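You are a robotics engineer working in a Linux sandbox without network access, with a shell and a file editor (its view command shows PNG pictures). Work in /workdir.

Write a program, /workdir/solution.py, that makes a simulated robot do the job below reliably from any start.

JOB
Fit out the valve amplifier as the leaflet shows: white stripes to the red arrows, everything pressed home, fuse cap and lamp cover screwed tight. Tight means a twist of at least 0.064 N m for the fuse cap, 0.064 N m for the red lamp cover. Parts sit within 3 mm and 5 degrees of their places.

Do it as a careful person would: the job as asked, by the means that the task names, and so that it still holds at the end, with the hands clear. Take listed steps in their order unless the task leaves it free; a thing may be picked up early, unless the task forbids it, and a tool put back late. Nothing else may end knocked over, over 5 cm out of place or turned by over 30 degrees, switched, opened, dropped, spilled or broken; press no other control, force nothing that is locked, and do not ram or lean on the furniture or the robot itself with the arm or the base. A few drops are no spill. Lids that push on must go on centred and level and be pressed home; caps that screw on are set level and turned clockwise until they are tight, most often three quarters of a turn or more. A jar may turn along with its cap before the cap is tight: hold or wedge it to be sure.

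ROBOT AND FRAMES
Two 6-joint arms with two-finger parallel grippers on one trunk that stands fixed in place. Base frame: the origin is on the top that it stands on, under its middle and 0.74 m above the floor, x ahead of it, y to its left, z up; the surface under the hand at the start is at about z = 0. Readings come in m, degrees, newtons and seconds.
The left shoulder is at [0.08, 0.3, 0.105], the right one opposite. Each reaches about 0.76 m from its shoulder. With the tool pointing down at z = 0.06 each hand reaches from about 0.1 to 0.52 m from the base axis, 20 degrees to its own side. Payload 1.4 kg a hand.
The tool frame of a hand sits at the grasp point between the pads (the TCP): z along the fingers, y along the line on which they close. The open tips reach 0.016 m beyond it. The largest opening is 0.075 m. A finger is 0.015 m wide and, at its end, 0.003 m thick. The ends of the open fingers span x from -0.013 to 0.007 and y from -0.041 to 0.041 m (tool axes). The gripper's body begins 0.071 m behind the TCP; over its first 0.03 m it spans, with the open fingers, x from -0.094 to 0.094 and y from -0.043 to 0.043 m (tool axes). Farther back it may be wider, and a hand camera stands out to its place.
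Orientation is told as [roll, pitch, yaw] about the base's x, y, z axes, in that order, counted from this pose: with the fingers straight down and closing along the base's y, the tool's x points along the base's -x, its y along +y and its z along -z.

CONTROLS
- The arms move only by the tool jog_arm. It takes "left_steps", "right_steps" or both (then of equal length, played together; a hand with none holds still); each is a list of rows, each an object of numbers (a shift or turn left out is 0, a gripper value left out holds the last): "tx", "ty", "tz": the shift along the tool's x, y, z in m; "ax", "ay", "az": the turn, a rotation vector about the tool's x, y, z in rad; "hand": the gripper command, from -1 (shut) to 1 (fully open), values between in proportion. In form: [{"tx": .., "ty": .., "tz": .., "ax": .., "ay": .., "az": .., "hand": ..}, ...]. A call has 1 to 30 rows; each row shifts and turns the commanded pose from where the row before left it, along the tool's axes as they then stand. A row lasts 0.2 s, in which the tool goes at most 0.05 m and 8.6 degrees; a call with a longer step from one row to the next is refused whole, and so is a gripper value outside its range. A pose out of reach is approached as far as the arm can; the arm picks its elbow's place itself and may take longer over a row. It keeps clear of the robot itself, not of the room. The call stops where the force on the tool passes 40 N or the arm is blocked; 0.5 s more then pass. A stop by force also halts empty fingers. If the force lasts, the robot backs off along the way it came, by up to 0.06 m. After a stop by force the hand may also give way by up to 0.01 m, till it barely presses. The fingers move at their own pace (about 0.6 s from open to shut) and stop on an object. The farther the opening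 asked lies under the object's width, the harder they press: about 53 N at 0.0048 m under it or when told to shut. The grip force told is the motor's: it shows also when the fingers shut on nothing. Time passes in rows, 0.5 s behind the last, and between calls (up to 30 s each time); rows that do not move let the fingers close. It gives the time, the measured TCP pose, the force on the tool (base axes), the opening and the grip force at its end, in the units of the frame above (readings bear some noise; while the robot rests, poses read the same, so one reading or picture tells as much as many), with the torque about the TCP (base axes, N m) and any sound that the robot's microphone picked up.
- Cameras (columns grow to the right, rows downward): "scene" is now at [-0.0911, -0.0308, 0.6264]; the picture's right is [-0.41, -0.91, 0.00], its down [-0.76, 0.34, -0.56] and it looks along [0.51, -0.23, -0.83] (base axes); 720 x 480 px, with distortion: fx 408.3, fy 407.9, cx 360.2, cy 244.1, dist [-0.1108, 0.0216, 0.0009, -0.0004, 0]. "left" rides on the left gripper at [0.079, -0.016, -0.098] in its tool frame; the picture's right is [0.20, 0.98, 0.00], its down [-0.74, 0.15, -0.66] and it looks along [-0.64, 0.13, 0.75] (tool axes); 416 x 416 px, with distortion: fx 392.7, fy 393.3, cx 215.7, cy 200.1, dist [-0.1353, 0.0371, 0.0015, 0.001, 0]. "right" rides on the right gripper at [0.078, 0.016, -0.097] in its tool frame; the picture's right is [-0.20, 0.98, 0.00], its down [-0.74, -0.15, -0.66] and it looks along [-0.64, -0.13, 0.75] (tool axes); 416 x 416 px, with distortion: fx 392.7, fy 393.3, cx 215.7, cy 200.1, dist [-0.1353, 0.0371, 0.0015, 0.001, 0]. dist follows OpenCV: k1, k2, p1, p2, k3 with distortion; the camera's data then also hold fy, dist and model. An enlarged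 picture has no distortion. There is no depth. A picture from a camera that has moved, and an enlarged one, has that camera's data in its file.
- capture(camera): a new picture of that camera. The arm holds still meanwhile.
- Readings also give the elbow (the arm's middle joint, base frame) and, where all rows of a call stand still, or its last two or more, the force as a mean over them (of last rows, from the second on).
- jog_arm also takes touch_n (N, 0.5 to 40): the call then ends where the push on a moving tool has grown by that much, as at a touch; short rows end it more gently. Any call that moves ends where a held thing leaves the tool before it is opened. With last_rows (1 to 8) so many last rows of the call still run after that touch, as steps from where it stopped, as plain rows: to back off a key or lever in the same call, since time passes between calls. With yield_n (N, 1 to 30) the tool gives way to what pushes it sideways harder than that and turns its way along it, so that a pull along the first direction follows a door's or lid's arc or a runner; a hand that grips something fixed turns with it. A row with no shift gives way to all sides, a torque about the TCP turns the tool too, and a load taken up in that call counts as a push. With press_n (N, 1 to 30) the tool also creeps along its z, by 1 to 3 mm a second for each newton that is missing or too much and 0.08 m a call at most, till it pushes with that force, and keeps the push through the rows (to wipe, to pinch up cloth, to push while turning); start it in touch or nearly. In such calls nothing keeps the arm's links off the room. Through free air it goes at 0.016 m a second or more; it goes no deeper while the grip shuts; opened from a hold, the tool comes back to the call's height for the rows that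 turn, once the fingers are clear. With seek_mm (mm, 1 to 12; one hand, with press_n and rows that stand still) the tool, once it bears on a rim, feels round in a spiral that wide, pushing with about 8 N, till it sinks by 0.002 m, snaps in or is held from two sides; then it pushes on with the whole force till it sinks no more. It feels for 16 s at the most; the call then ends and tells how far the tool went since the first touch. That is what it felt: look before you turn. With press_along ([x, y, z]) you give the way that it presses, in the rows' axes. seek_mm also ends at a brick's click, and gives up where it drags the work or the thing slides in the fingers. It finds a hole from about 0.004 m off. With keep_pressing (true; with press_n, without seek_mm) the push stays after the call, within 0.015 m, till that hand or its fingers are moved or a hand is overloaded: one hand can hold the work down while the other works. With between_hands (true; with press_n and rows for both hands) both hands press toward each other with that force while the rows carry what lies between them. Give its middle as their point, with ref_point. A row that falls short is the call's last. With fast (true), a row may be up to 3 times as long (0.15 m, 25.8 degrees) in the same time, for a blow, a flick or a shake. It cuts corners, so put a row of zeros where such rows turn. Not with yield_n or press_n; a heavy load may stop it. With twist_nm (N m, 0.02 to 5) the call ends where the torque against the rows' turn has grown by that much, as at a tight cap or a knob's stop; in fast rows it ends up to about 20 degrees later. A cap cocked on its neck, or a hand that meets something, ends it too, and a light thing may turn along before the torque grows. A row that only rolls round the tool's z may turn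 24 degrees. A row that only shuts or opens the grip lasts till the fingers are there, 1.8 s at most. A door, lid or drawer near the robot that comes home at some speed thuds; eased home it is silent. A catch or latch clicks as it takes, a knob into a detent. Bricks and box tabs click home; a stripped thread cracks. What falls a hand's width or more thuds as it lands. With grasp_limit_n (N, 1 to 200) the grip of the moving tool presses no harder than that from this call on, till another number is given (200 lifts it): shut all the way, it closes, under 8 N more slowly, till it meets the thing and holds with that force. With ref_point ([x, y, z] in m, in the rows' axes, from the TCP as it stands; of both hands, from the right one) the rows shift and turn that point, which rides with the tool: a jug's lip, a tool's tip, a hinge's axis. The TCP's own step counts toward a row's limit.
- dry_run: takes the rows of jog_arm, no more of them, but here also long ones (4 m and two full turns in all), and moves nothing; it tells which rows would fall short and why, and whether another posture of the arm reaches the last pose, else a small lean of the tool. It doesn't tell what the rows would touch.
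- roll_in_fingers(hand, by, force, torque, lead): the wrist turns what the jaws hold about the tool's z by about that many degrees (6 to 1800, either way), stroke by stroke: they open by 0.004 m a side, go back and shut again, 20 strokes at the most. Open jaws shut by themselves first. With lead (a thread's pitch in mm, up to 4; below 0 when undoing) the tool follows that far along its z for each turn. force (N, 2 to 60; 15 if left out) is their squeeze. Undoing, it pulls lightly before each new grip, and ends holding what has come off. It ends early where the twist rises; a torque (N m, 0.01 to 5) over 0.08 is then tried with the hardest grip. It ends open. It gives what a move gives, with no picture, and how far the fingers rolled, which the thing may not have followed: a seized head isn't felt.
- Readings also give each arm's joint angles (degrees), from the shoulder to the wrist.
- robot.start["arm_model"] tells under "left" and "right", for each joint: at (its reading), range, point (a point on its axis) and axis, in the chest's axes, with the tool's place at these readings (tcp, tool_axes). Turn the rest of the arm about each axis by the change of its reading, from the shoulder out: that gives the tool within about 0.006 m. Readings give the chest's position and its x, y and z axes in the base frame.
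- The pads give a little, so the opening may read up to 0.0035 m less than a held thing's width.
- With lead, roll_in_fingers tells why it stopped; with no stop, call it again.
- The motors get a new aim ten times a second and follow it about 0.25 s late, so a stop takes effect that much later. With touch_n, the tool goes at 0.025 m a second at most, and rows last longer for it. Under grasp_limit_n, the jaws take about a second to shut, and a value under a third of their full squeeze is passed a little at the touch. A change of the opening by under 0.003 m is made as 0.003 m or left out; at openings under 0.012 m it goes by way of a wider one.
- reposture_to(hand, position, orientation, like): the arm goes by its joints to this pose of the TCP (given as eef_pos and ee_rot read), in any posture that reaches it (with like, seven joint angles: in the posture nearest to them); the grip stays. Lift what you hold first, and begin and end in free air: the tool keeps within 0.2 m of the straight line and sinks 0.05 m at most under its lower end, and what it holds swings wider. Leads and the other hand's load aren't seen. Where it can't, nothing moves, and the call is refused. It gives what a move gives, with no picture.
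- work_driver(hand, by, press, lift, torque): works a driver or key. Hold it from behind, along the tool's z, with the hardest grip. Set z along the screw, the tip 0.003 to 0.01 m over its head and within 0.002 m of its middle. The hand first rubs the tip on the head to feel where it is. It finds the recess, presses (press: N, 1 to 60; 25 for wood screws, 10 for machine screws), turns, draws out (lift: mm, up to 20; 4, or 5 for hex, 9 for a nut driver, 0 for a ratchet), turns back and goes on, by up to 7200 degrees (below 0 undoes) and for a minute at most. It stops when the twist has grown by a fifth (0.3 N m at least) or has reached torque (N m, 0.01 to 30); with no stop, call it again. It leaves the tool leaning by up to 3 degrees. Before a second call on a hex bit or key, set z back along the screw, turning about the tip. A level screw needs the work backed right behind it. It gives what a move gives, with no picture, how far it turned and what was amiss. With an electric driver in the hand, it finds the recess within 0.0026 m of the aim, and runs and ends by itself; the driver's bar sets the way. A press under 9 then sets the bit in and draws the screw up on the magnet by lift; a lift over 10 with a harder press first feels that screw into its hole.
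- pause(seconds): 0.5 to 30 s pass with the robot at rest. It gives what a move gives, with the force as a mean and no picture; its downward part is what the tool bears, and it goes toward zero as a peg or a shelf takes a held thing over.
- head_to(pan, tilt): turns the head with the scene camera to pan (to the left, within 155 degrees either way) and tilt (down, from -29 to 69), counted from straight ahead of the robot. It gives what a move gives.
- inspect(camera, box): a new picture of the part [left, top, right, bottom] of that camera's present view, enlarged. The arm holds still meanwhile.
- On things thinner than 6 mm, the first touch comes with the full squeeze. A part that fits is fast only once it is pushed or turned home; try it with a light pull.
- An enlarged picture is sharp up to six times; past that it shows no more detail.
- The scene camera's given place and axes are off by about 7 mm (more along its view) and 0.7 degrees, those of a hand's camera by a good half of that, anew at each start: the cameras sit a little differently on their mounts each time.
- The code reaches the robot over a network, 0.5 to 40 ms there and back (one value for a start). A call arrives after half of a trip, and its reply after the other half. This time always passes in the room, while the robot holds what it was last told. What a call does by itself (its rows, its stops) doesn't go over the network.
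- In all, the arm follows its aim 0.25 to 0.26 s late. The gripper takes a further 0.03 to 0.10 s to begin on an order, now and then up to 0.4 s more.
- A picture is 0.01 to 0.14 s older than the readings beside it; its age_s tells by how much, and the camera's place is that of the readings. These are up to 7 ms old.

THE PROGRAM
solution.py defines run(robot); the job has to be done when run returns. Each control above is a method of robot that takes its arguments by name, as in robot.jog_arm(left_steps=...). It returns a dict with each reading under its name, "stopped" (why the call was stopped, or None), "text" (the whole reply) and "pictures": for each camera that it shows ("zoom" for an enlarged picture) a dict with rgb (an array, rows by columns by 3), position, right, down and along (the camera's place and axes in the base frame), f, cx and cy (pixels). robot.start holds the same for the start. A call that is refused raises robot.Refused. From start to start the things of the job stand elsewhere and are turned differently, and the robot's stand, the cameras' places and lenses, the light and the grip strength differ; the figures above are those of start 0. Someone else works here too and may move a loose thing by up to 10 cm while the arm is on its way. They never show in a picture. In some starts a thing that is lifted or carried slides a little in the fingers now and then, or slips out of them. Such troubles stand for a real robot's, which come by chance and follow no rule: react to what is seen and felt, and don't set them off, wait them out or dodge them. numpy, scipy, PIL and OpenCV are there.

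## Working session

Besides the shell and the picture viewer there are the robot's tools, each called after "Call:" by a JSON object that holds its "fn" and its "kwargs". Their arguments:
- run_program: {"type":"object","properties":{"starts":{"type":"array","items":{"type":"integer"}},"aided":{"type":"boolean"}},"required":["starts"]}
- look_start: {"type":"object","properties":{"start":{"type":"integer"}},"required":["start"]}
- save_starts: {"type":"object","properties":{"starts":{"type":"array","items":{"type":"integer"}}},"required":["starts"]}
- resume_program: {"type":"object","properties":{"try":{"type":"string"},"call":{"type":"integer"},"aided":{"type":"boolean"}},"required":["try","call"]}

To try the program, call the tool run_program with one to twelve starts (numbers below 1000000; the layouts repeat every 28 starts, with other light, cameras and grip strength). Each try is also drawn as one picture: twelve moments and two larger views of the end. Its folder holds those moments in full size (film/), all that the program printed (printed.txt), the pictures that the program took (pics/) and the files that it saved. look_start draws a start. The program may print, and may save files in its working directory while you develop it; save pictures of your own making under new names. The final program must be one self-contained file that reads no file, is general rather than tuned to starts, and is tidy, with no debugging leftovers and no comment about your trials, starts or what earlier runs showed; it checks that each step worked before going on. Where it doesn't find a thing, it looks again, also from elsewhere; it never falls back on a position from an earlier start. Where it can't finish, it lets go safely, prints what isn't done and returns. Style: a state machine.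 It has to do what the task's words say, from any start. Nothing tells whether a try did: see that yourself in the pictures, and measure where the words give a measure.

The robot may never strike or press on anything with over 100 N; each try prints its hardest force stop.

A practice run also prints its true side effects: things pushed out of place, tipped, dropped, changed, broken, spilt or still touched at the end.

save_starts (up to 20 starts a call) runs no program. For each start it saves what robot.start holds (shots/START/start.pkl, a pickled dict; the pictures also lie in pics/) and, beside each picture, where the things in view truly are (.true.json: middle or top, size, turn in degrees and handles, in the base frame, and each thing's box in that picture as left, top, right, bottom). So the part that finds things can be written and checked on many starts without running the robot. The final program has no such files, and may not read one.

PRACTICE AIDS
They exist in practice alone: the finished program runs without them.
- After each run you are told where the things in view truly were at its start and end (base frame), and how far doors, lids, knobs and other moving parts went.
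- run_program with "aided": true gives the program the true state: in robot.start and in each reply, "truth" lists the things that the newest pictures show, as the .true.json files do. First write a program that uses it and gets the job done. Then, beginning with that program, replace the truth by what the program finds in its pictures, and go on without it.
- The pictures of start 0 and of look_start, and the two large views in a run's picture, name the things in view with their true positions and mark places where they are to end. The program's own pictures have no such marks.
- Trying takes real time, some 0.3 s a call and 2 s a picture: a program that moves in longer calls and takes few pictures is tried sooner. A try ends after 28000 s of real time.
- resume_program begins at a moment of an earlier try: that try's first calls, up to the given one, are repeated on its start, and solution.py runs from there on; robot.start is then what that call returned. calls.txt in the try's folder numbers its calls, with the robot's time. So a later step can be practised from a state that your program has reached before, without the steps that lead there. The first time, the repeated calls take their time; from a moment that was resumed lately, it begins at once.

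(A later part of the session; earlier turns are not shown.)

```bash
cd /workdir; cat src/60_vision.py
```

```text
# ----------------------------------------------------------------------------
# Finding the parts in pictures
# ----------------------------------------------------------------------------

PALETTE = {
    "mat": [(40, 56, 79), (30, 43, 62), (58, 82, 116)],
    "dim": [(23, 31, 42), (14, 20, 28)],
    "wood": [(132, 112, 84), (85, 71, 52), (170, 146, 110)],
    "blue": [(37, 62, 115), (19, 35, 72), (55, 92, 170), (85, 118, 190)],
    "black": [(22, 22, 24), (10, 10, 11), (33, 34, 36), (30, 27, 23)],
    "brown": [(84, 54, 42), (52, 33, 25), (115, 76, 58)],
    "red": [(110, 36, 35), (62, 14, 14), (150, 55, 53), (92, 22, 22)],
    "cloth": [(114, 56, 54), (70, 33, 32)],
    "cream": [(125, 122, 112), (88, 86, 78), (185, 181, 168)],
    "metal": [(98, 100, 105), (150, 153, 160), (215, 218, 228)],
    "smoke": [(51, 56, 62), (62, 62, 64)],
    "brass": [(44, 43, 21), (95, 65, 20)],
}
BLENDS = {"grey": ("black", "smoke", "metal"), "inside": ("black", "smoke"), "dark": ("red", "black", "brown"),
          "pale": ("cream", "metal"), "steel": ("cream", "metal", "smoke"), "glass": ("dim", "wood"),
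          "ground": ("mat", "dim", "wood")}
COLOURS = list(PALETTE) + list(BLENDS)
VIEW_STEP, FACE_SAMPLES, EDGE_SAMPLES = 10 * DEG, 110, 130
LEAST_MATCH, DOUBTFUL = 0.2, 0.7


def colour_place(rgb):
    """Coordinates in which shading moves a colour little."""
    log = np.log(np.asarray(rgb, np.float32) + 8)
    return np.stack([log[..., 0] - log[..., 1], log[..., 2] - log[..., 1], 0.25 * log.mean(-1)], -1) / 0.06


@functools.cache
def colour_table():
    """For each colour of 64 steps a channel, how much it is of each named colour (0 to 255)."""
    places = colour_place(np.indices((64, 64, 64)).reshape(3, -1).T * 4 + 2)
    misses = np.array([np.min([np.sum((places - shade) ** 2, 1) for shade in colour_place(shades)], 0) for shades in PALETTE.values()])
    shares = np.exp((misses.min(0) - misses) / (2 + misses.min(0)))
    shares = dict(zip(PALETTE, shares / shares.sum(0)))
    return np.array([255 * sum(shares[name] for name in BLENDS.get(colour, [colour])) for colour in COLOURS]).astype(np.uint8)


def white_balance(picture, chassis, screens):
    """Gains that give the mat its own colour, or None where too little of it shows."""
    pixels = np.stack(np.meshgrid(*[np.linspace(4, size - 5, 30) for size in picture.size]), -1).reshape(-1, 2)
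    places = picture.on_level(pixels, 0.001)
    bare = (picture.rays(pixels)[:, 2] < 0) & on_mat(chassis, places) & ~screens.hide(picture.frame[:3, 3], places)
    colours = sample(cv2.blur(picture.rgb, (7, 7)), pixels[bare]).astype(float)
    blueness = colour_place(colours) @ (-1, 1, 0)
    colours = colours[(blueness > 5) & (blueness < 14)]
    return np.divide(PALETTE["mat"][0], np.median(colours, axis=0)) if len(colours) > 60 else None


class Sight:
    """A picture sorted by colour, with the known things that stand in its way."""

    def __init__(self, picture, gains, screens):
        self.picture, self.eye, self.screens = picture, picture.frame[:3, 3], screens
        self.rgb = cv2.GaussianBlur(picture.rgb * np.float32(gains), (0, 0), 0.7)
        steps = np.minimum(self.rgb, 255).astype(np.int32) >> 2
        self.shares = colour_table()[:, steps @ (4096, 64, 1)].reshape(-1, picture.size[0])
        self.tones = np.sqrt(self.rgb)

    def layer(self, colour):
        height = self.picture.size[1]
        return self.shares[COLOURS.index(colour) * height:][:height]

    def share(self, pixels, colours):
        """How much the pixels are of these colours, which are given by their numbers."""
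        inside = np.clip(pixels, 0, self.picture.size - 1)
        inside[..., 1] += colours * self.picture.size[1]
        return sample(self.shares, inside) / np.float32(255)

    def sees(self, points):
        return self.picture.holds(self.picture.project(points), 2) & ~self.screens.hide(self.eye, points)

    def edge_scores(self, points, outward, colours, width):
        """How clearly a colour ends at these points."""
        step = outward * max(width, 1.3 * self.picture.scale_at(points.reshape(-1, 3)[0]))
        inner, outer = self.picture.project(points - step), self.picture.project(points + step)
        contrast = np.linalg.norm(sample(self.tones, inner) - sample(self.tones, outer), axis=-1)
        inner_share = self.share(inner, colours)
        return 0.5 * (inner_share - self.share(outer, colours)) + 0.5 * np.tanh(contrast / 2.5) * (0.4 + 0.6 * inner_share)


@functools.cache
def part_view(kind, step):
    """Samples of a part as seen from its +x side, at so many steps from its axis.

    Each row holds a point, the outward way there and the colour's number; first come samples of faces, then of edges.
    """
    cell = kind.length / 200
    rings = []
    for (z0, r0, _), (z1, r1, colour) in zip(kind.look, kind.look[1:]):
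        if colour is None and z1 < z0:
            continue
        count = 2 + int(np.hypot(z1 - z0, r1 - r0) * MM / cell * 1.5)
        rings += [(z * MM, r * MM, COLOURS.index(colour) if colour else -1) for z, r in np.linspace((z0, r0), (z1, r1), count)]
    z, radius, colours = np.array(rings).T[..., None]
    around = np.linspace(0, 2 * np.pi, int(10 * kind.radius / cell))
    table = np.stack(np.broadcast_arrays(radius * np.cos(around), radius * np.sin(around), z, colours), -1).reshape(-1, 4)
    axes = axis_turn(1, step * VIEW_STEP)
    seen = table[:, :3] @ axes
    order = np.argsort(seen[:, 2] - (table[:, 3] == COLOURS.index("glass")), kind="stable")
    cells = np.round((seen[order, :2] - seen[:, :2].min(0)) / cell).astype(int) + 6
    index = np.full(cells.max(0) + 7, -1)
    index[cells[:, 0], cells[:, 1]] = order
    labels = np.where(index < 0, -2, table[index, 3])
    faces, edges = [], []
    for colour in np.unique(labels[labels >= 0]):
        patch = cv2.medianBlur((labels == colour).astype(np.uint8), 3)
        rim = (patch > cv2.erode(patch, np.ones((3, 3)))) & (labels == colour)
        rim &= cv2.dilate((labels == -1).astype(np.uint8), np.ones((5, 5))) == 0
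        slope = unit(-np.stack(np.gradient(cv2.GaussianBlur(patch.astype(np.float32), (0, 0), 2)), -1)) @ axes.T[:2]
        faces.append(np.insert(table[index[labels == colour]], [3, 3, 3], 0, axis=1))
        edges.append(np.column_stack([table[index[rim], :3] + 0.4 * cell * slope[rim], slope[rim], table[index[rim], 3]]))
    chance, faces, edges = np.random.default_rng(step), np.concatenate(faces), np.concatenate(edges)
    return np.concatenate([chance.choice(rows, count, replace=len(rows) < count)
                           for rows, count in ((faces, FACE_SAMPLES), (edges if len(edges) else faces, EDGE_SAMPLES))])


def agreement(sight, kind, feet, axes, width, alike=True):
    """How well poses of a part agree with a picture, and how much of each shows; poses that are alike share one view."""
    toward = unit(sight.eye - feet - axes * kind.length / 2)
    side = unit(np.cross(axes, toward))
    steps = np.round(np.arccos(np.clip(np.sum(toward * axes, -1), -1, 1)) / VIEW_STEP).astype(int)
    view = np.array([part_view(kind, step) for step in (steps[:1] if alike else steps)])
    turns = np.stack([np.cross(side, axes), side, axes], -2)
    points, colours = feet[:, None] + view[..., :3] @ turns, view[..., 6]
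    faces, edges = np.s_[:, :FACE_SAMPLES], np.s_[:, FACE_SAMPLES:]
    shows = sight.sees(points[:len(view)])
    face_scores = (1.5 * sight.share(sight.picture.project(points[faces]), colours[faces]) - 0.5) * shows[faces]
    edge_scores = sight.edge_scores(points[edges], view[edges][..., 3:6] @ turns, colours[edges], width) * shows[edges]
    return 0.4 * face_scores.mean(1) + 0.6 * edge_scores.mean(1), 0.4 * shows[faces].mean(1) + 0.6 * shows[edges].mean(1)


def climb(score, spread, rounds=7, count=70):
    """The offsets that score best, by drawing ever closer round the best so far; the score is also told how close."""
    chance, best, scatter = np.random.default_rng(0), np.zeros(len(spread)), np.diag(spread)
    for turn in range(rounds):
        draws = chance.normal(size=(count // 2, len(best))) @ scatter
        draws = best + np.concatenate([0 * draws[:1], draws, -draws])
        leaders = draws[np.argsort(-score(draws, 0.6 ** turn))[:count // 8]]
        best = leaders.mean(0)
        scatter = np.linalg.cholesky(0.6 * np.atleast_2d(np.cov(leaders.T)) + np.diag(np.square(spread)) * (0.45 * 0.6 ** turn) ** 2).T
    return best


def fit_part(sights, kind, poses, spread, reach, rounds=7):
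    """The best foot and axis among those that a function makes of offsets."""
    def score(offsets, closeness):
        feet, axes = poses(offsets)
        stray = 0.002 * np.sum((offsets / spread) ** 2, 1)
        return sum(agreement(sight, kind, feet, axes, reach * closeness)[0] for sight in sights) - stray

    feet, axes = poses(climb(score, spread, rounds)[None])
    return feet[0], axes[0]


def fit_resting(sights, bench, kind, foot, axis, reach):
    """Fits a part that stands or lies about there."""
    middle = foot + axis * kind.length / 2
    if abs(axis[2]) > 0.8:
        def poses(offsets):
            return foot + np.pad(offsets, ((0, 0), (0, 1))), np.tile(axis, (len(offsets), 1))
        return fit_part(sights, kind, poses, [reach, reach], reach / 2)

    def poses(offsets):
        return bench.laid(kind, middle + offsets * (1, 1, 0), heading(axis) + offsets[:, 2])
    return fit_part(sights, kind, poses, [reach, reach, 2.5 * reach / kind.length], reach / 2)


def bare_share(sight, bench, part):
    """The share of a part's outline beyond which the mat or a board shows, of that where one of them should."""
    pixels = sight.picture.project(part.corners())
    if pixels.min() < -2000:
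        return 0.0
    outline = pixels[ConvexHull(pixels).vertices]
    lengths = np.cumsum(np.linalg.norm(outline - np.roll(outline, 1, 0), axis=1))
    outline = np.column_stack([np.interp(np.arange(40) / 40 * lengths[-1], lengths, row, period=lengths[-1]) for row in outline.T])
    outline += unit(outline - pixels.mean(0)) * 0.004 / sight.picture.scale_at(part.middle)
    shows = sight.sees(bench.ground(sight, outline))
    return (np.sum(sight.share(outline, COLOURS.index("ground"))[shows]) + 2) / (np.sum(shows) + 6)


def quality_of(sight, bench, part):
    """How surely a picture shows this part: it has to match, to be mostly in view and to stand out from the ground."""
    score, shown = agreement(sight, part.kind, part.frame[None, :3, 3], part.frame[None, :3, 2], 0.0008)
    return float(score[0] / max(shown[0], 0.8) * np.clip((bare_share(sight, bench, part) - 0.2) / 0.55, 0, 1))


def spots(sight, bench, kind):
    """Pixels round which a picture has the kind's mark colour in front of open ground, outside of the known parts."""
    picture, layer = sight.picture, sight.layer(kind.mark[0]).astype(np.float32)
    for outline in (picture.project(part.corners()) for part in bench.parts if part.sure):
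        if outline.min() > -2000:
            cv2.fillConvexPoly(layer, cv2.convexHull(np.round(outline).astype(np.int32)), 0)
    level = picture.on_level(picture.size / 2, kind.radius)[0]
    size = max(3, int(0.8 * min(kind.radius, 0.011) / min(picture.scale_at(level), 0.002)) | 1)
    patches = cv2.GaussianBlur(layer, (0, 0), size / 2.5) + cv2.GaussianBlur(layer, (0, 0), size) / 2
    rows, columns = np.nonzero((patches == cv2.dilate(patches, np.ones((2 * size + 1, 2 * size + 1)))) & (patches > 140))
    pixels = np.column_stack([columns, rows]).astype(float)
    pixels = pixels[picture.holds(pixels, 1.5 * size)]
    if not len(pixels):
        return pixels
    places = bench.ground(sight, pixels)
    ring = circle(16) @ picture.frame[:3, :3].T
    around = picture.project(places[:, None] + ring * (kind.radius + min(kind.length / 2, 0.018)))
    bare = sight.share(around, COLOURS.index("ground")).mean(1)
    return pixels[(picture.rays(pixels)[:, 2] < 0) & on_mat(bench.chassis, places) & sight.sees(places) & (bare > 0.15)]


def likelihood(kind, feet, axes):
    """A penalty for ways of resting that a part would hardly come to."""
    upright, lying = axes[..., 2] > 0.8, abs(axes[..., 2]) <= 0.8
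    if kind.stripe:
        usual = lying | upright & (feet[..., 2] > 0.004)
    else:
        usual = upright if kind in (KNOB, CAP, BULB, FUSE) else lying
    return np.where(usual, 0.0, -0.12)


def explain(sight, bench, kind, pixel, solids):
    """The part that best explains a spot of its mark colour, or None."""
    mark = kind.mark[1] * MM
    level = circle(24)
    place = sight.picture.on_level(pixel, kind.radius)[0]
    place = sight.picture.on_level(pixel, kind.radius + TRAY_TOP * (bench.off_tray(place) == 0))[0]
    slides = (-0.026, -0.013, 0, 0.013, 0.026) if kind in (SHIELD, CAPACITOR) else (0,)
    middles = np.concatenate([place + level * (kind.length / 2 - mark + slide) for slide in slides])
    feet, axes = bench.laid(kind, middles, np.tile(heading(level), len(slides)))
    for upright in (True, False) if kind in (SHIELD, KNOB, CAPACITOR, CAP) else (True,):
        for height in (mark - kind.length / 4, mark, mark + kind.length / 4):
            ground = bench.stood(kind, sight.picture.on_level(pixel, height)[0])[0][2]
            foot, axis = bench.stood(kind, sight.picture.on_level(pixel, ground + height)[0], upright)
            feet, axes = np.vstack([feet, foot]), np.vstack([axes, axis])
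    scores, shown = agreement(sight, kind, feet, axes, 0.25 * kind.radius, alike=False)
    cores = feet[:, None] + axes[:, None] * np.array([0.35, 0.5, 0.8])[:, None] * kind.length
    scores += likelihood(kind, feet, axes)
    scores[(gaps(solids, cores, 0.4 * kind.radius, floor=False) < 0) | (shown < 0.4)] = -1
    fits = []
    while len(fits) < 3 and scores.max() > max([0.2] + [0.6 * part.quality for part in fits]):
        best = np.argmax(scores)
        foot, axis = fit_resting([sight], bench, kind, feet[best], axes[best], 0.3 * kind.radius + 0.001)
        fits.append(Part(kind, resting_frame(foot, axis)))
        fits[-1].quality = quality_of(sight, bench, fits[-1]) + likelihood(kind, foot, axis)
        scores[axes @ axes[best] > 0.8] = -1
    return max(fits, key=lambda part: part.quality, default=None)


def overlap(first, second):
    cores = first.point(np.array([0.2, 0.5, 0.8]) * first.kind.length)
    return gaps(second.solids(), cores, 0.5 * first.kind.radius, floor=False) < 0


def find_parts(sights, bench, kinds):
    """Parts of these kinds that show and do not overlap, best first."""
    solids, found = bench.fixtures() + [solid for part in bench.parts if part.sure for solid in part.solids()], []
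    for kind in kinds:
        seeds = [(sight, pixel) for sight in sights for pixel in spots(sight, bench, kind)]
        for sight, pixel in sorted(seeds, key=lambda seed: np.max(abs(seed[1] / seed[0].picture.size - 0.5))):
            sure = [solid for part in found if part.quality > part.kind.least + 0.05 for solid in part.solids()]
            ray = np.linspace(*bench.ground(sight, pixel[None]), *sight.picture.on_level(pixel, 0.1), 30)
            if gaps(sure, ray, 0.002, floor=False) > 0:
                part = explain(sight, bench, kind, pixel, solids)
                if part and part.quality > LEAST_MATCH:
                    part.quality = min(refit(sight, bench, part, 0.1 * kind.radius + 0.0012), 2.2 * part.quality)
                    if part.quality > DOUBTFUL * kind.least:
                        found.append(part)
    kept = []
    for part in sorted(found, key=lambda part: -part.quality / part.kind.least * part.kind.length ** 0.3):
        if not any(overlap(part, other) or overlap(other, part) for other in kept):
            kept.append(part)
    return kept


def study(sight, part):
    """Learns what a picture tells of a valve's stripe or of a shield's closed end."""
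    if part.kind.stripe:
        find_stripe(sight, part)
    if part.kind is SHIELD and not part.oriented:
        find_closed_end(sight, part)


def find_stripe(sight, part):
    """Turns a valve's frame to its stripe, or to where that can still be; returns whether it shows."""
    ring, step = circle(len(STRIPE_ANGLES)) @ part.frame[:3, :3].T, STRIPE_ANGLES[1]
    points = part.point(np.linspace(*part.kind.stripe, 9) * MM)[:, None] + 0.0143 * ring
    shows = sight.sees(points)
    if part.kind is CAPACITOR:
        shows &= ~Screens([part.solids()[1].corners()]).hide(sight.eye, points)
    facing = np.where(shows.sum(0) >= 4, ring @ unit(sight.eye - points.mean((0, 1))), 0.0)
    white = sample(sight.rgb, sight.picture.project(points)).min(-1)
    ridges = np.ma.median(np.ma.array(white - np.maximum(np.roll(white, 4, 1), np.roll(white, -4, 1)), mask=~shows), 0).filled(0)
    ridges = np.where(facing > 0.25, ridges, 0.0)
    best = np.argmax(ridges)
    found = ridges[best] > 30
    if found:
        offsets = np.arange(-4, 5)
        weights = np.maximum(ridges.take(best + offsets, mode="wrap") - ridges[best] / 3, 0)
        turn, part.stripe_seen = best + offsets @ weights / weights.sum(), True
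        part.no_stripe[:] = False
    else:
        bare = facing > 0.45
        part.no_stripe = bare if np.all(part.no_stripe | bare) else part.no_stripe | bare
        turn = 0
        if part.no_stripe[0]:
            apart = abs(wrap(STRIPE_ANGLES[:, None] - STRIPE_ANGLES[part.no_stripe])).min(1)
            turn, part.stripe_seen = np.argmax(apart), False
            part.no_stripe = np.roll(part.no_stripe, -turn)
    part.frame = part.frame @ spun(turn * step)
    return found


def find_closed_end(sight, part):
    """Puts a shield the right way round if its nearer end shows: the closed one has a small hole."""
    facing = unit(sight.eye - part.middle) @ part.frame[:3, 2]
    face = part.frame @ pose(place=(0, 0, SHIELD.length * (facing > 0)))
    if abs(facing) < 0.35 or not sight.sees(apply(face, 0.011 * circle(8) + 0.001 * np.sign(facing) * UP)).all():
        return
    centres = level_grid((-0.008, 0.008), (-0.008, 0.008), 0.0, 0.0007).reshape(-1, 1, 3)
    rings = [sample(sight.tones, sight.picture.project(apply(face, centres + radius * circle(20)))) for radius in (0.0038, 0.0061, 0.0087, 0.011)]
    inner, rim, outer = np.linalg.norm(np.diff(rings, axis=0), axis=-1)
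    hole = np.percentile(rim - np.maximum(inner, outer), 35, axis=1).max()
    if not 0.2 < hole < 0.5:
        if (hole > 0.3) != (facing > 0):
            part.move_to(part.point(SHIELD.length), -part.frame[:3, 2])
        part.oriented = True


def rack_holes(sight, rack, reach):
    """Where the holes of the rack that show were expected, and where they are."""
    grey, drawing = sight.rgb[..., 0], pattern(0.0145, 0.0006, 1, [(0, 0, 0.0105, 0)])
    expected, found = [], []
    for hole in np.insert(RACK_HOLES, 2, RACK_TOP, axis=1):
        rim = apply(rack, hole + 0.012 * circle(8) + 0.002 * UP)
        if sight.sees(rim).sum() >= 7 and unit(sight.eye - rim[0])[2] > 0.3:
            pixel = find_pattern(sight.picture, grey, rack, hole, drawing, 0.0006, reach, 0.8)
            if pixel is not None:
                expected.append(apply(rack, hole))
                found.append(sight.picture.on_level(pixel, RACK_TOP)[0])
    return np.reshape(expected, (-1, 3)), np.reshape(found, (-1, 3))


def fit_rack(sight, rack, reach):
    """The rack's pose from its holes, and how many of them show; it is turned only by four or more."""
    expected, found = rack_holes(sight, rack, reach)
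    if not len(found):
        return rack, 0
    before, after = expected - expected.mean(0), found - found.mean(0)
    turn = np.arctan2(np.cross(before, after)[:, 2].sum(), np.sum(before * after)) if len(found) >= 4 else 0.0
    return pose(axis_turn(2, turn), found.mean(0)) @ shifted(rack, -expected.mean(0)), len(found)


def find_fuse(sights, bench):
    """The fuse where it stands in one of the tray's stands, or None."""
    found = []
    for foot, sight in itertools.product(apply(bench.tray, np.insert(FUSE_STANDS, 2, TRAY_TOP, axis=1)), sights):
        if sight.sees(foot + 0.025 * UP):
            fuse = Part(FUSE, pose(place=foot))
            fuse.quality = refit(sight, bench, fuse)
            found.append(fuse)
    return max((fuse for fuse in found if fuse.quality > DOUBTFUL * FUSE.least), key=lambda fuse: fuse.quality, default=None)


def fit_outline(sights, frame, corners_for, colour):
    """Shifts and turns a flat-standing thing until its outline, which depends on the eye, meets the pictures."""
    shares = np.linspace(0.06, 0.94, 24)[:, None, None]

    def score(offsets, closeness):
        frames = frame @ pose(axis_turn(2, offsets[:, 2]), offsets * (1, 1, 0))
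        total = 0
        for sight in sights:
            starts, ends, outward = corners_for(apply(inverse(frame), sight.eye))
            points = apply(frames, (starts + shares * (ends - starts)).reshape(-1, 3))
            shows = sight.sees(points[0])
            if shows.any():
                ways = np.tile(outward, (len(shares), 1))[shows] @ frame[:3, :3].T
                total = total + sight.edge_scores(points[:, shows], ways, COLOURS.index(colour), 0.02 * closeness).sum(1)
        return total - 0.01 * np.sum(offsets ** 2, 1)

    return frame @ flat_pose(*climb(score, [0.018, 0.018, 3 * DEG], 9))


def board_outline(half, top):
    def corners_for(eye):
        outward = np.array([(1, 0, 0), (0, 1, 0), (-1, 0, 0), (0, -1, 0)])
        middles, sideways = outward * (*half, 0), np.cross(UP, outward) * (*half, 0)
        middles[:, 2] = np.where(np.sum((eye - middles) * outward, 1) > 0, 0, top)
        return middles - sideways, middles + sideways, outward
    return corners_for


def leaflet_outline(eye):
    rise = axis_turn(1, LEAFLET_LEAN)[:, 2]
    left, right = np.array([0, LEAFLET_HALF, 0]), np.array([0, -LEAFLET_HALF, 0])
    top = rise * LEAFLET_HEIGHT
    return (np.array([left, right, left, left + top]), np.array([left + top, right + top, right, right + top]),
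            np.array([(0, 1, 0), (0, -1, 0), -rise, rise]))
```

```bash
cd /workdir; cat src/65_edges.py; ls runs; cat /tmp/w/rk0.py; cat dev/rec.py
```

```text
# ----------------------------------------------------------------------------
# Measuring a part exactly by its edges
# ----------------------------------------------------------------------------

@dataclass
class Contour:
    """What shows as edges: rims, and the sides of opaque and of clear stretches. All are (height, radius) in mm."""

    opaque: list
    rims: list
    clear: tuple = ()

    def edges(self, eye, spacing):
        """Points on the edges that show from a place in the part's frame, and the ways in which the edges run."""
        eye, points, runs = eye / MM, [], []
        for line in (*self.opaque, *self.clear):
            for (z0, r0), (z1, r1) in zip(line, line[1:]):
                slope = (r1 - r0) / (z1 - z0)
                cosine = (r0 + slope * (eye[2] - z0)) / np.hypot(*eye[:2])
                count = round((z1 - z0) * np.hypot(*unit(eye - z0 * UP)[:2]) / spacing / (1 + (line in self.clear)))
                for angle in heading(eye) + np.array([1, -1]) * np.arccos(cosine) if abs(cosine) < 1 else ():
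                    out, rise = np.array([np.cos(angle), np.sin(angle), 0]), (np.arange(count)[:, None] + 0.5) / max(count, 1) * (z1 - z0)
                    points.append((r0 + slope * rise) * out + (z0 + rise) * UP)
                    runs.append(np.tile(unit(slope * out + UP), (count, 1)))
        for z, radius in self.rims:
            ring = circle(int(5 * radius / spacing))
            points.append(radius * ring + z * UP)
            runs.append(np.cross(UP, ring))
        points, runs = np.concatenate(points), np.concatenate(runs)
        rays, shows = eye - points, np.ones(len(points), bool)
        nearest = -np.sum(points[:, :2] * rays[:, :2], 1) / np.sum(rays[:, :2] ** 2, 1)
        for heights, radii in map(np.transpose, self.opaque):
            levels = np.clip(heights, heights[0] + 0.01, heights[-1] - 0.01)
            shares = np.column_stack([nearest, (levels - points[:, 2:]) / (rays[:, 2:] + 1e-9)])
            x, y, z = np.moveaxis(points[:, None] + shares[..., None] * rays[:, None], -1, 0)
            shows &= ~np.any((shares > 0) & (np.hypot(x, y) < np.interp(z, heights, radii, 0, 0) - 0.1), 1)
        return points[shows] * MM, runs[shows]


def valve_contour(base_top, micas, getter, glass):
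    base, discs = [(14, 12.7), (15, 14.3), (base_top, 14.3)], [[(z - 0.3, 10.7), (z + 0.3, 10.7)] for z in micas]
    return Contour([base, *discs, getter], base + [getter[0]] + [(z, 10.7) for z in micas], [[(base_top, 12.8)] + glass])


CONTOURS = {
    TALL: valve_contour(32.4, (43.4, 80.5), [(92.8, 14), (97.4, 10.8), (99.4, 4)],
                        [(37, 16), (89.9, 15.9), (94.8, 14.3), (98.5, 9), (100, 3)]),
    RECTIFIER: valve_contour(36.5, (48, 92), [(104.2, 12), (108.7, 10.7), (111, 3)],
                             [(43.4, 14), (76.8, 19.3), (88, 16.5), (94.6, 13.1), (104, 12.8), (109, 10.8)]),
    SHORT: valve_contour(32.4, (44, 57.2), [(72, 10.3), (73.8, 7.5), (75.2, 3)], [(36.6, 13.7), (67.2, 13.8), (71.3, 12), (74.2, 7.7), (76, 3)]),
    CAPACITOR: Contour([[(14, 12.7), (15, 14.3), (28, 14.3)], [(28, 15.7), (29, 16.9), (80.3, 16.9), (82, 14.6)]],
                       [(14, 12.7), (15, 14.3), (28, 15.7), (29, 16.9), (82, 14.6), (82, 13.5)]),
    SHIELD: Contour([[(0, 17.6), (7.3, 17.6), (9, 17.15), (67.9, 17.15), (70, 15.2)]],
                    [(0, 17.6), (0, 16.4), (67.9, 17.15), (70, 15.2), (70, 7.5)]),
    KNOB: Contour([[(0, 11.65), (3, 11.65)], [(3, 10.2), (16.2, 9.1), (17, 8.15)]], [(0, 11.65), (3, 11.65), (17, 8.15)]),
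    COVER: Contour([[(0, 9.9), (12, 9.8), (13, 8.6), (20.3, 8.3), (24, 5.8), (25.3, 2.8)]], [(0, 9.9), (0, 7)]),
    CAP: Contour([[(0, 10.05), (16, 10.05), (18, 8.6)]], [(0, 10.05), (18, 8.6)]),
    BULB: Contour([[(0, 4.45), (14, 4.45)], [(14, 4.55), (22.5, 4.75), (26, 3.3)]], [(0, 4.45), (14, 4.55), (26, 3.3)]),
    FUSE: Contour([[(0, 3.15), (6, 3.15)], [(6, 2.95), (26, 2.95)], [(26, 3.15), (32, 3.15)]], [(0, 3.15), (6, 3.15), (26, 3.15), (32, 3.15)]),
    FUSE_IN_STAND: Contour([[(0, 9), (11.7, 9)], [(12, 2.95), (26, 2.95)], [(26, 3.15), (32, 3.15)]], [(0, 9), (11.7, 9), (26, 3.15), (32, 3.15)]),
    FUSE_POST: Contour([[(0, 9.5), (19.1, 9.5)], [(20, 6.55), (25.2, 6.55)]], [(19.1, 9.5), (20, 6.55), (25.2, 6.55), (25.2, 3.3)]),
    SOCKET: Contour([[(0, 16.05), (3.5, 16.05)]], [(3.5, 16.05)]),
    SHAFT: Contour([[(2, 3), (13, 3)]], [(2, 3), (13, 3)]),
    LAMP_POST: Contour([[(0, 9.5), (7, 9.5)], [(7, 6.6), (13, 6.6)]], [(6.8, 9.5), (13, 6.6), (13.5, 5.3)]),
}


def edges_across(sight, pixels, normals, reach):
    """For each pixel, how far off along its normal the strongest edges lie, and how clear they are."""
    steps, along = np.arange(-int(reach) - 3, int(reach) + 4), normals[:, ::-1] * (1, -1)
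    lines = np.mean([sample(sight.rgb, pixels[:, None] + steps[:, None] * normals[:, None] + side * along[:, None]) for side in (-1.2, 0, 1.2)], 0)
    slope = np.linalg.norm(lines[:, 2:] - lines[:, :-2], axis=-1)
    before, here, after = slope[:, :-2], slope[:, 1:-1], slope[:, 2:]
    clear = np.where((here > before) & (here >= after), np.tanh((here / np.sqrt(lines[:, 2:-2].mean(-1) + 10)) ** 2 / 3), 0)
    places = steps[2:-2] + 0.5 * (before - after) / np.minimum(before - 2 * here + after, -1e-6)
    best = np.argsort(-clear * np.exp(-0.5 * (steps[2:-2] / reach) ** 2), axis=1)[:, :6]
    return np.take_along_axis(places, best, 1), np.take_along_axis(clear, best, 1)


def fit_edges(sight, kind, frame, pivot, moves):
    """Fits a part to the edges in a picture; returns its frame and the share of its edges that are met.

    The moves are shifts and turns about the pivot by which it may well be off.
    """
    picture, total, scale = sight.picture, np.zeros(len(moves)), sight.picture.scale_at(pivot)
    fine, chance = max(0.00015 / scale, 0.6), np.random.default_rng(0)

    def moved(offsets):
        return pose(place=pivot) @ from_step(offsets @ moves) @ pose(place=-pivot) @ frame

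    for doubt in (1.0, 0.15):
        now = moved(total)
        local, runs = CONTOURS[kind].edges(apply(inverse(now), sight.eye), max(kind.radius / MM / 14, 0.4))
        points = apply(now, local)
        shows = sight.sees(points)
        if shows.sum() < 20:
            return frame, 0.0
        points, runs = points[shows], runs[shows] @ now[:3, :3].T
        pixels = picture.project(points)
        normals = unit(picture.project(points + 1e-4 * runs) - pixels)[:, ::-1] * (1, -1)
        shifts = moves[:, None, :3] + np.cross(moves[:, None, 3:], points - pivot)
        effects = np.sum((picture.project(points + 0.01 * shifts) - pixels) * normals, -1) / 0.01
        spread = doubt * np.percentile(np.linalg.norm(effects, axis=0), 80)
        places, clear = edges_across(sight, pixels, normals, 2.5 * spread + 3 * fine)
        offsets = doubt * chance.normal(size=(int(50 * doubt), len(moves))) * np.linspace(0, 1.5, int(50 * doubt))[:, None]
        for width in np.geomspace(max(0.4 * spread, 1.5 * fine), fine, 10):
            votes = clear * np.exp(-0.5 * ((places - (offsets @ effects)[..., None]) / width) ** 2)
            weights = votes / (votes.sum(-1, keepdims=True) + 0.2) * 25 / len(points) / width ** 2
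            normal = np.einsum("mn,in,jn->mij", weights.sum(-1), effects, effects) + np.eye(len(moves))
            offsets = np.linalg.solve(normal, ((weights * places).sum(-1) @ effects.T - total)[..., None])[..., 0]
        met = votes.max(-1).mean(1)
        best = np.argmax(met - 0.005 * np.sum((offsets + total) ** 2, 1))
        total = total + offsets[best]
    return moved(total), float(met[best]) * min(shows.mean() / 0.3, 1)


def fit_near(sight, kind, frame, pivot, moves, starts, judge=lambda *fit: fit):
    """The best fit from the frame itself and from some starts, which are given as multiples of the moves."""
    fits = []
    for offsets in [np.zeros(len(moves)), *starts]:
        step = offsets @ moves
        start = pose(place=pivot) @ from_step(step) @ pose(place=-pivot) @ frame
        fitted, met = judge(*fit_edges(sight, kind, start, pivot + step[:3], moves))
        fits.append((met - 0.03 * offsets.any(), fitted, met))
    return max(fits, key=lambda fit: fit[0])[1:]


def end_on(sight, part, reach):
    """The moves that show if a camera looks along a long part from close by, which are mostly those across its view; else None."""
    ray = unit(part.middle - sight.eye)
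    if part.kind.length > 0.05 and abs(ray @ part.frame[:3, 2]) > 0.89 and sight.picture.scale_at(part.middle) < 0.0005:
        return np.array([reach, reach, 0.4 * reach, 1 * DEG, 1 * DEG, 0])[:, None] * np.kron(np.eye(2), along_axis(ray, ray)[:3, :3].T)
    return None


def base_share(sight, kind, frame):
    """How much a valve's base has its own colour, as far as it is in view."""
    if not kind.stripe:
        return 1.0
    points = apply(frame, np.linspace(*kind.stripe, 4)[:, None, None] * MM * UP + 0.0143 * circle(24))
    shows = sight.sees(points) & (circle(24) @ frame[:3, :3].T @ unit(sight.eye - points.mean((0, 1))) > 0.4)
    shares = sight.share(sight.picture.project(points), COLOURS.index(kind.look[3][2]))
    return (shares[shows].sum() + 3) / (shows.sum() + 3)


def refit(sight, bench, part, reach=0.003):
    """Fits a resting part anew, either way round if that is still in doubt; returns how surely it shows."""
    kind, fits = FUSE_IN_STAND if part.in_stand else part.kind, []
    across = end_on(sight, part, reach) if part.examined else None
    moves = np.diag([reach, reach, 0.0015, 1 * DEG, 1 * DEG, 0 if part.stands else reach / kind.length]) if across is None else across
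    for way in (1,) if part.oriented or part.stands or across is not None else (1, -1):
        start = along_axis(*bench.rested(part.kind, part.middle, way * part.frame[:3, 2])[::-1])
        frame, met = fit_near(sight, kind, start, part.middle, moves, 1.8 * circle(4) @ np.eye(3, 6))
        if part.examined and met < part.kind.least:
            wider = fit_near(sight, kind, start, part.middle, moves, 3.6 * circle(10) @ np.eye(3, 6))[0]
            wider, better = fit_edges(sight, kind, wider, part.middle, moves)
            frame, met = (wider, better) if better > met + 0.03 else (frame, met)
        fits.append((frame, met * min(base_share(sight, kind, frame) / 0.3, 1)))
    fits.sort(key=lambda fit: -fit[1])
    frame, met = fits[0]
    if met > DOUBTFUL * part.kind.least:
        part.move_to(frame[:3, 3], frame[:3, 2])
        part.oriented |= met > part.kind.least and (len(fits) > 1 and met - fits[1][1] > 0.12 or part.stands)
        study(sight, part)
    return met


def pinched(kind, grip):
    """How a part sits in the tool's frame once the pads have centred it and squared it up, and the height at which they hold it."""
    foot, axis = grip[:3, 3], grip[:3, 2].copy()
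    crosswise = abs(axis[1]) < 0.6
    height = np.clip((np.array([0, 0, TIP_Z - 0.005]) - foot) @ axis, 0, kind.length) if crosswise else kind.length / 2
    pinch = (foot + height * axis) * (1, 0, 1)
    axis = unit(axis * (1, not crosswise, 1))
    return along_axis(axis, pinch - height * axis, grip[:3, 0]), height


def fit_held(sight, part, tool):
    """Fits a part between the fingers, as it was or else as it has slid; returns the share of its edges that are met."""
    kind, squared = part.kind, pinched(part.kind, inverse(tool) @ part.frame)
    pinch, least, skew = apply(tool @ squared[0], squared[1] * UP), DOUBTFUL * kind.least, 4 * DEG if kind.length > 0.05 else 10 * DEG
    ways, across = np.kron(np.eye(2), tool[:3, :3].T), end_on(sight, part, 0.001) is not None
    still = np.array([0.0008, 0.0004, 0.0008, 0.7 * DEG, 1 * DEG, 0.7 * DEG])[:, None] * ways
    slid = np.array([0.003, 0.0005, 0.003, 1.5 * DEG, 5 * DEG, 1.5 * DEG])[:, None] * ways
    if across:
        still[3::2] = slid[3::2] = 0
        still[:3, :3] -= 0.7 * np.outer(still[:3, :3] @ part.frame[:3, 2], part.frame[:3, 2])

    def likely(frame, met):
        grip = inverse(tool) @ frame
        square, height = pinched(kind, grip)
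        off = np.linalg.norm(apply(grip, height * UP) - apply(square, height * UP)) > 0.003 or grip[:3, 2] @ square[:3, 2] < np.cos(skew)
        return (part.frame, min(met, 0.6 * kind.least)) if off else (frame, met)

    frame, met = likely(*fit_edges(sight, kind, part.frame, pinch, still))
    near = 1.8 * np.vstack([np.eye(6)[::2], -np.eye(6)[::2]])
    far = [(x, 0, z, 0, turn, 0) for x, z, turn in itertools.product((-3, 0, 3), (-3, 0, 3), (-4, 0, 4))]
    for starts in (near, np.array(far)):
        other, better = fit_near(sight, kind, tool @ squared[0], pinch, slid, starts, likely)
        if better > max(met + (0.15 if across else 0.05), least):
            frame, met = other, better
        if met > least:
            part.move_to(frame[:3, 3], frame[:3, 2])
            break
    return met
003_start0
004_start0
004_start1
004_start2
004_start3
004_start4
004_start5
004_start6
004_start7
005_start0
006_start0
006_start2
007_start2
007_start8
008_start24
008_start8
009_start24
009_start25
009_start26
010_start2
010_start24
011_start14
011_start24
012_start12
012_start15
013_start0
013_start8
014_start0
014_start8
015_start1
015_start2
015_start5
015_start8
016_start10
016_start11
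016_start12
016_start13
016_start14
016_start15
016_start16
016_start3
016_start4
016_start6
016_start7
016_start9
017_start17
017_start18
017_start19
017_start20
017_start21
017_start22
017_start23
017_start24
017_start25
017_start26
017_start27
018_start0
018_start2
018_start5
018_start9
019_start0
019_start13
019_start17
019_start2
020_start0
020_start1
020_start24
020_start8
021_start0
021_start2
021_start24
021_start8
022_start3
022_start4
022_start5
022_start9
023_start0
023_start1
023_start2
023_start3
024_start1
024_start2
024_start21
024_start4
024_start9
025_start0
025_start1
025_start18
025_start9
import sys; sys.path.insert(0,'/workdir/dev')
from rec import *
R=[d for d in recs('025_start*') if d['p'].camera!='scene']
out=[]
for d in R:
    f=apply(inverse(d['rack']),d['frame'][:3,3])
    if abs(f[0])<.124 and abs(f[1])<.062 and d['frame'][2,2]>.8: out.append(d)
print(len(out))
pickle.dump([{k:v for k,v in d.items() if k!='p'} for d in out],open('/tmp/w/rackrecs.pkl','wb'))
ims=[]
for d in out[::6][:24]:
    s=sight_for(d); p=d['p']
    g=apply(d['rack'],level_grid((-.15,.15),(-.085,.085),RACK_TOP,.0008).reshape(-1,3)); sh=level_grid((-.15,.15),(-.085,.085),RACK_TOP,.0008).shape[:2]
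    im=sample(p.rgb,p.project(g)).reshape(*sh,3).copy(); m=s.sees(g+.001*UP).reshape(sh); im[~m]=im[~m]//3
    im=np.ascontiguousarray(im[...,::-1]).astype(np.uint8)
    if im.shape[0]>im.shape[1]: im=np.ascontiguousarray(im.transpose(1,0,2))
    for x,y in RACK_HOLES: cv2.circle(im,(int((x+.15)/.0008),int((y+.085)/.0008)),13,(0,255,0),1)
    cv2.putText(im,d['name']+d['tag'],(3,12),0,.45,(0,255,255)); ims.append(im)
while len(ims)%4: ims.append(0*ims[0])
cv2.imwrite('/tmp/a.png',np.vstack([np.hstack(ims[i:i+4]) for i in range(0,len(ims),4)]))
from data import *
KIND={k.name:k for k in KINDS+[FUSE_POST,LAMP_POST]}
def recs(pattern,tags=None,kinds=None):
    out=[]
    for f in sorted(glob.glob('/workdir/runs/'+pattern+'/m/*.pkl')):
        d=pickle.load(open(f,'rb'))
        if (tags and d['tag'] not in tags) or (kinds and not any(k in d['kind'] for k in kinds)): continue
        d['p']=thaw(d['pic']); d['name']=f.split('/')[3].replace('start','')+'#'+f[-7:-4]; out.append(d)
    return out
def bench_for(d):
    B=Bench(d['chassis']); B.rack,B.tray,B.leaflet=d['rack'],d['tray'],d['leaflet']; B.parts=[Part(KIND[n],f,quality=q,fitted=x) for n,f,q,x in d['parts']]; return B
def sight_for(d,B=None):
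    B=B or bench_for(d); return Sight(d['p'],d['gains'],Screens(bodies_for(d,B,d['p'].camera)+[s.corners() for p in B.parts if p.sure for s in p.solids()]))
def unroll(p,frame,zr,half,res=.00008):
    """picture resampled on the plane through the axis that faces the camera"""
    F=along_axis(frame[:3,2],frame[:3,3],p.frame[:3,3]-frame[:3,3])
    z,y=np.meshgrid(np.arange(*zr,res),np.arange(-half,half,res))
    return np.ascontiguousarray(sample(p.rgb,p.project(apply(F,np.stack([0*y,y,z],-1))))[...,::-1])
def overlay(d,kind,frame,s,size=460,text=''):
    p=d['p']; loc,_=CONTOURS[kind].edges(apply(inverse(frame),p.frame[:3,3]),max(kind.radius/MM/14,.4)); P=apply(frame,loc); ok=s.sees(P); px=p.project(P[ok] if ok.any() else P)
    c=(px.min(0)+px.max(0))/2; k=size/(np.ptp(px,axis=0).max()*1.15+10); M=np.array([[k,0,size/2-k*c[0]],[0,k,size/2-k*c[1]]])
    im=cv2.warpAffine(p.rgb[...,::-1].copy(),M,(size,size),flags=cv2.INTER_CUBIC); im=(255*(im/255)**.75).astype(np.uint8)
    for x in (px-c)*k+size/2: cv2.circle(im,tuple(np.round(x*16).astype(int)),12,(0,255,0),-1,cv2.LINE_AA,4)
    cv2.putText(im,d['name']+' '+text,(3,14),0,.45,(0,255,255)); return im
def shape_of(d):
    k=KIND[d['kind']]; return FUSE_IN_STAND if k is FUSE and abs(d['frame'][2,3]-TRAY_TOP)<.003 and d['tag']!='hand' else k
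```

```bash
cd /workdir; rm -f /tmp/a.png; python /tmp/w/rk0.py; for f in runs/02[345]_*/log.txt; do awk '/===/{k=$6" "$7} /take w/{print k,$4}' $f; done | sort | awk '{a[$1" "$2]=a[$1" "$2]" "$3} END{for(k in a) print k":"a[k]}'
```

```text
162
valve shield: 33.2 33.2 33.2 33.3 33.3 33.3 33.3 33.3 33.3 33.3 33.4 33.4 33.5 33.5 33.5 33.6 33.6 33.7 33.8 33.8 33.8 33.8 33.8 33.8 33.8 33.8 33.8 33.8 34.0 34.0 34.0 34.0 34.0 34.0 34.0 34.1 34.1 34.1 34.2 34.3
cream knob: 17.6 17.6 18.4 18.8 18.9 19.8 19.8 19.8 19.8 20.1 20.1
blue capacitor: 27.0 27.3 29.6 31.6 31.9 32.0 32.0 32.0 32.0 32.0 32.0 32.0 32.0 32.0 32.0 32.0 32.0 32.0 32.1 32.1 32.1 32.2 32.2 32.6 32.6 32.6 32.7 32.8 32.8 33.0 33.0
tall valve: 26.8 29.6 29.7 29.7 29.8 29.8 29.9 29.9 29.9 29.9 30.0 30.0 30.0 30.2 30.3 30.4 30.4 30.6 30.7 30.8 30.8 30.8 30.8 30.8 30.8 30.9
short valve: 24.6 25.2 25.8 25.8 25.8 25.8 26.0 26.0 26.0 26.0 26.0 26.0 26.0 26.2 26.2 26.2 26.5 26.5 26.5 26.5 26.8 26.8 26.9 27.2 27.3
red lamp: 17.0 17.6
rectifier valve: 28.6 28.9 36.4 36.4 37.2 37.2 37.3 37.3 37.3
pilot bulb: 7.6 7.7 8.0
fuse cap: 18.2 18.4 18.6
white fuse: 4.8 4.8
```

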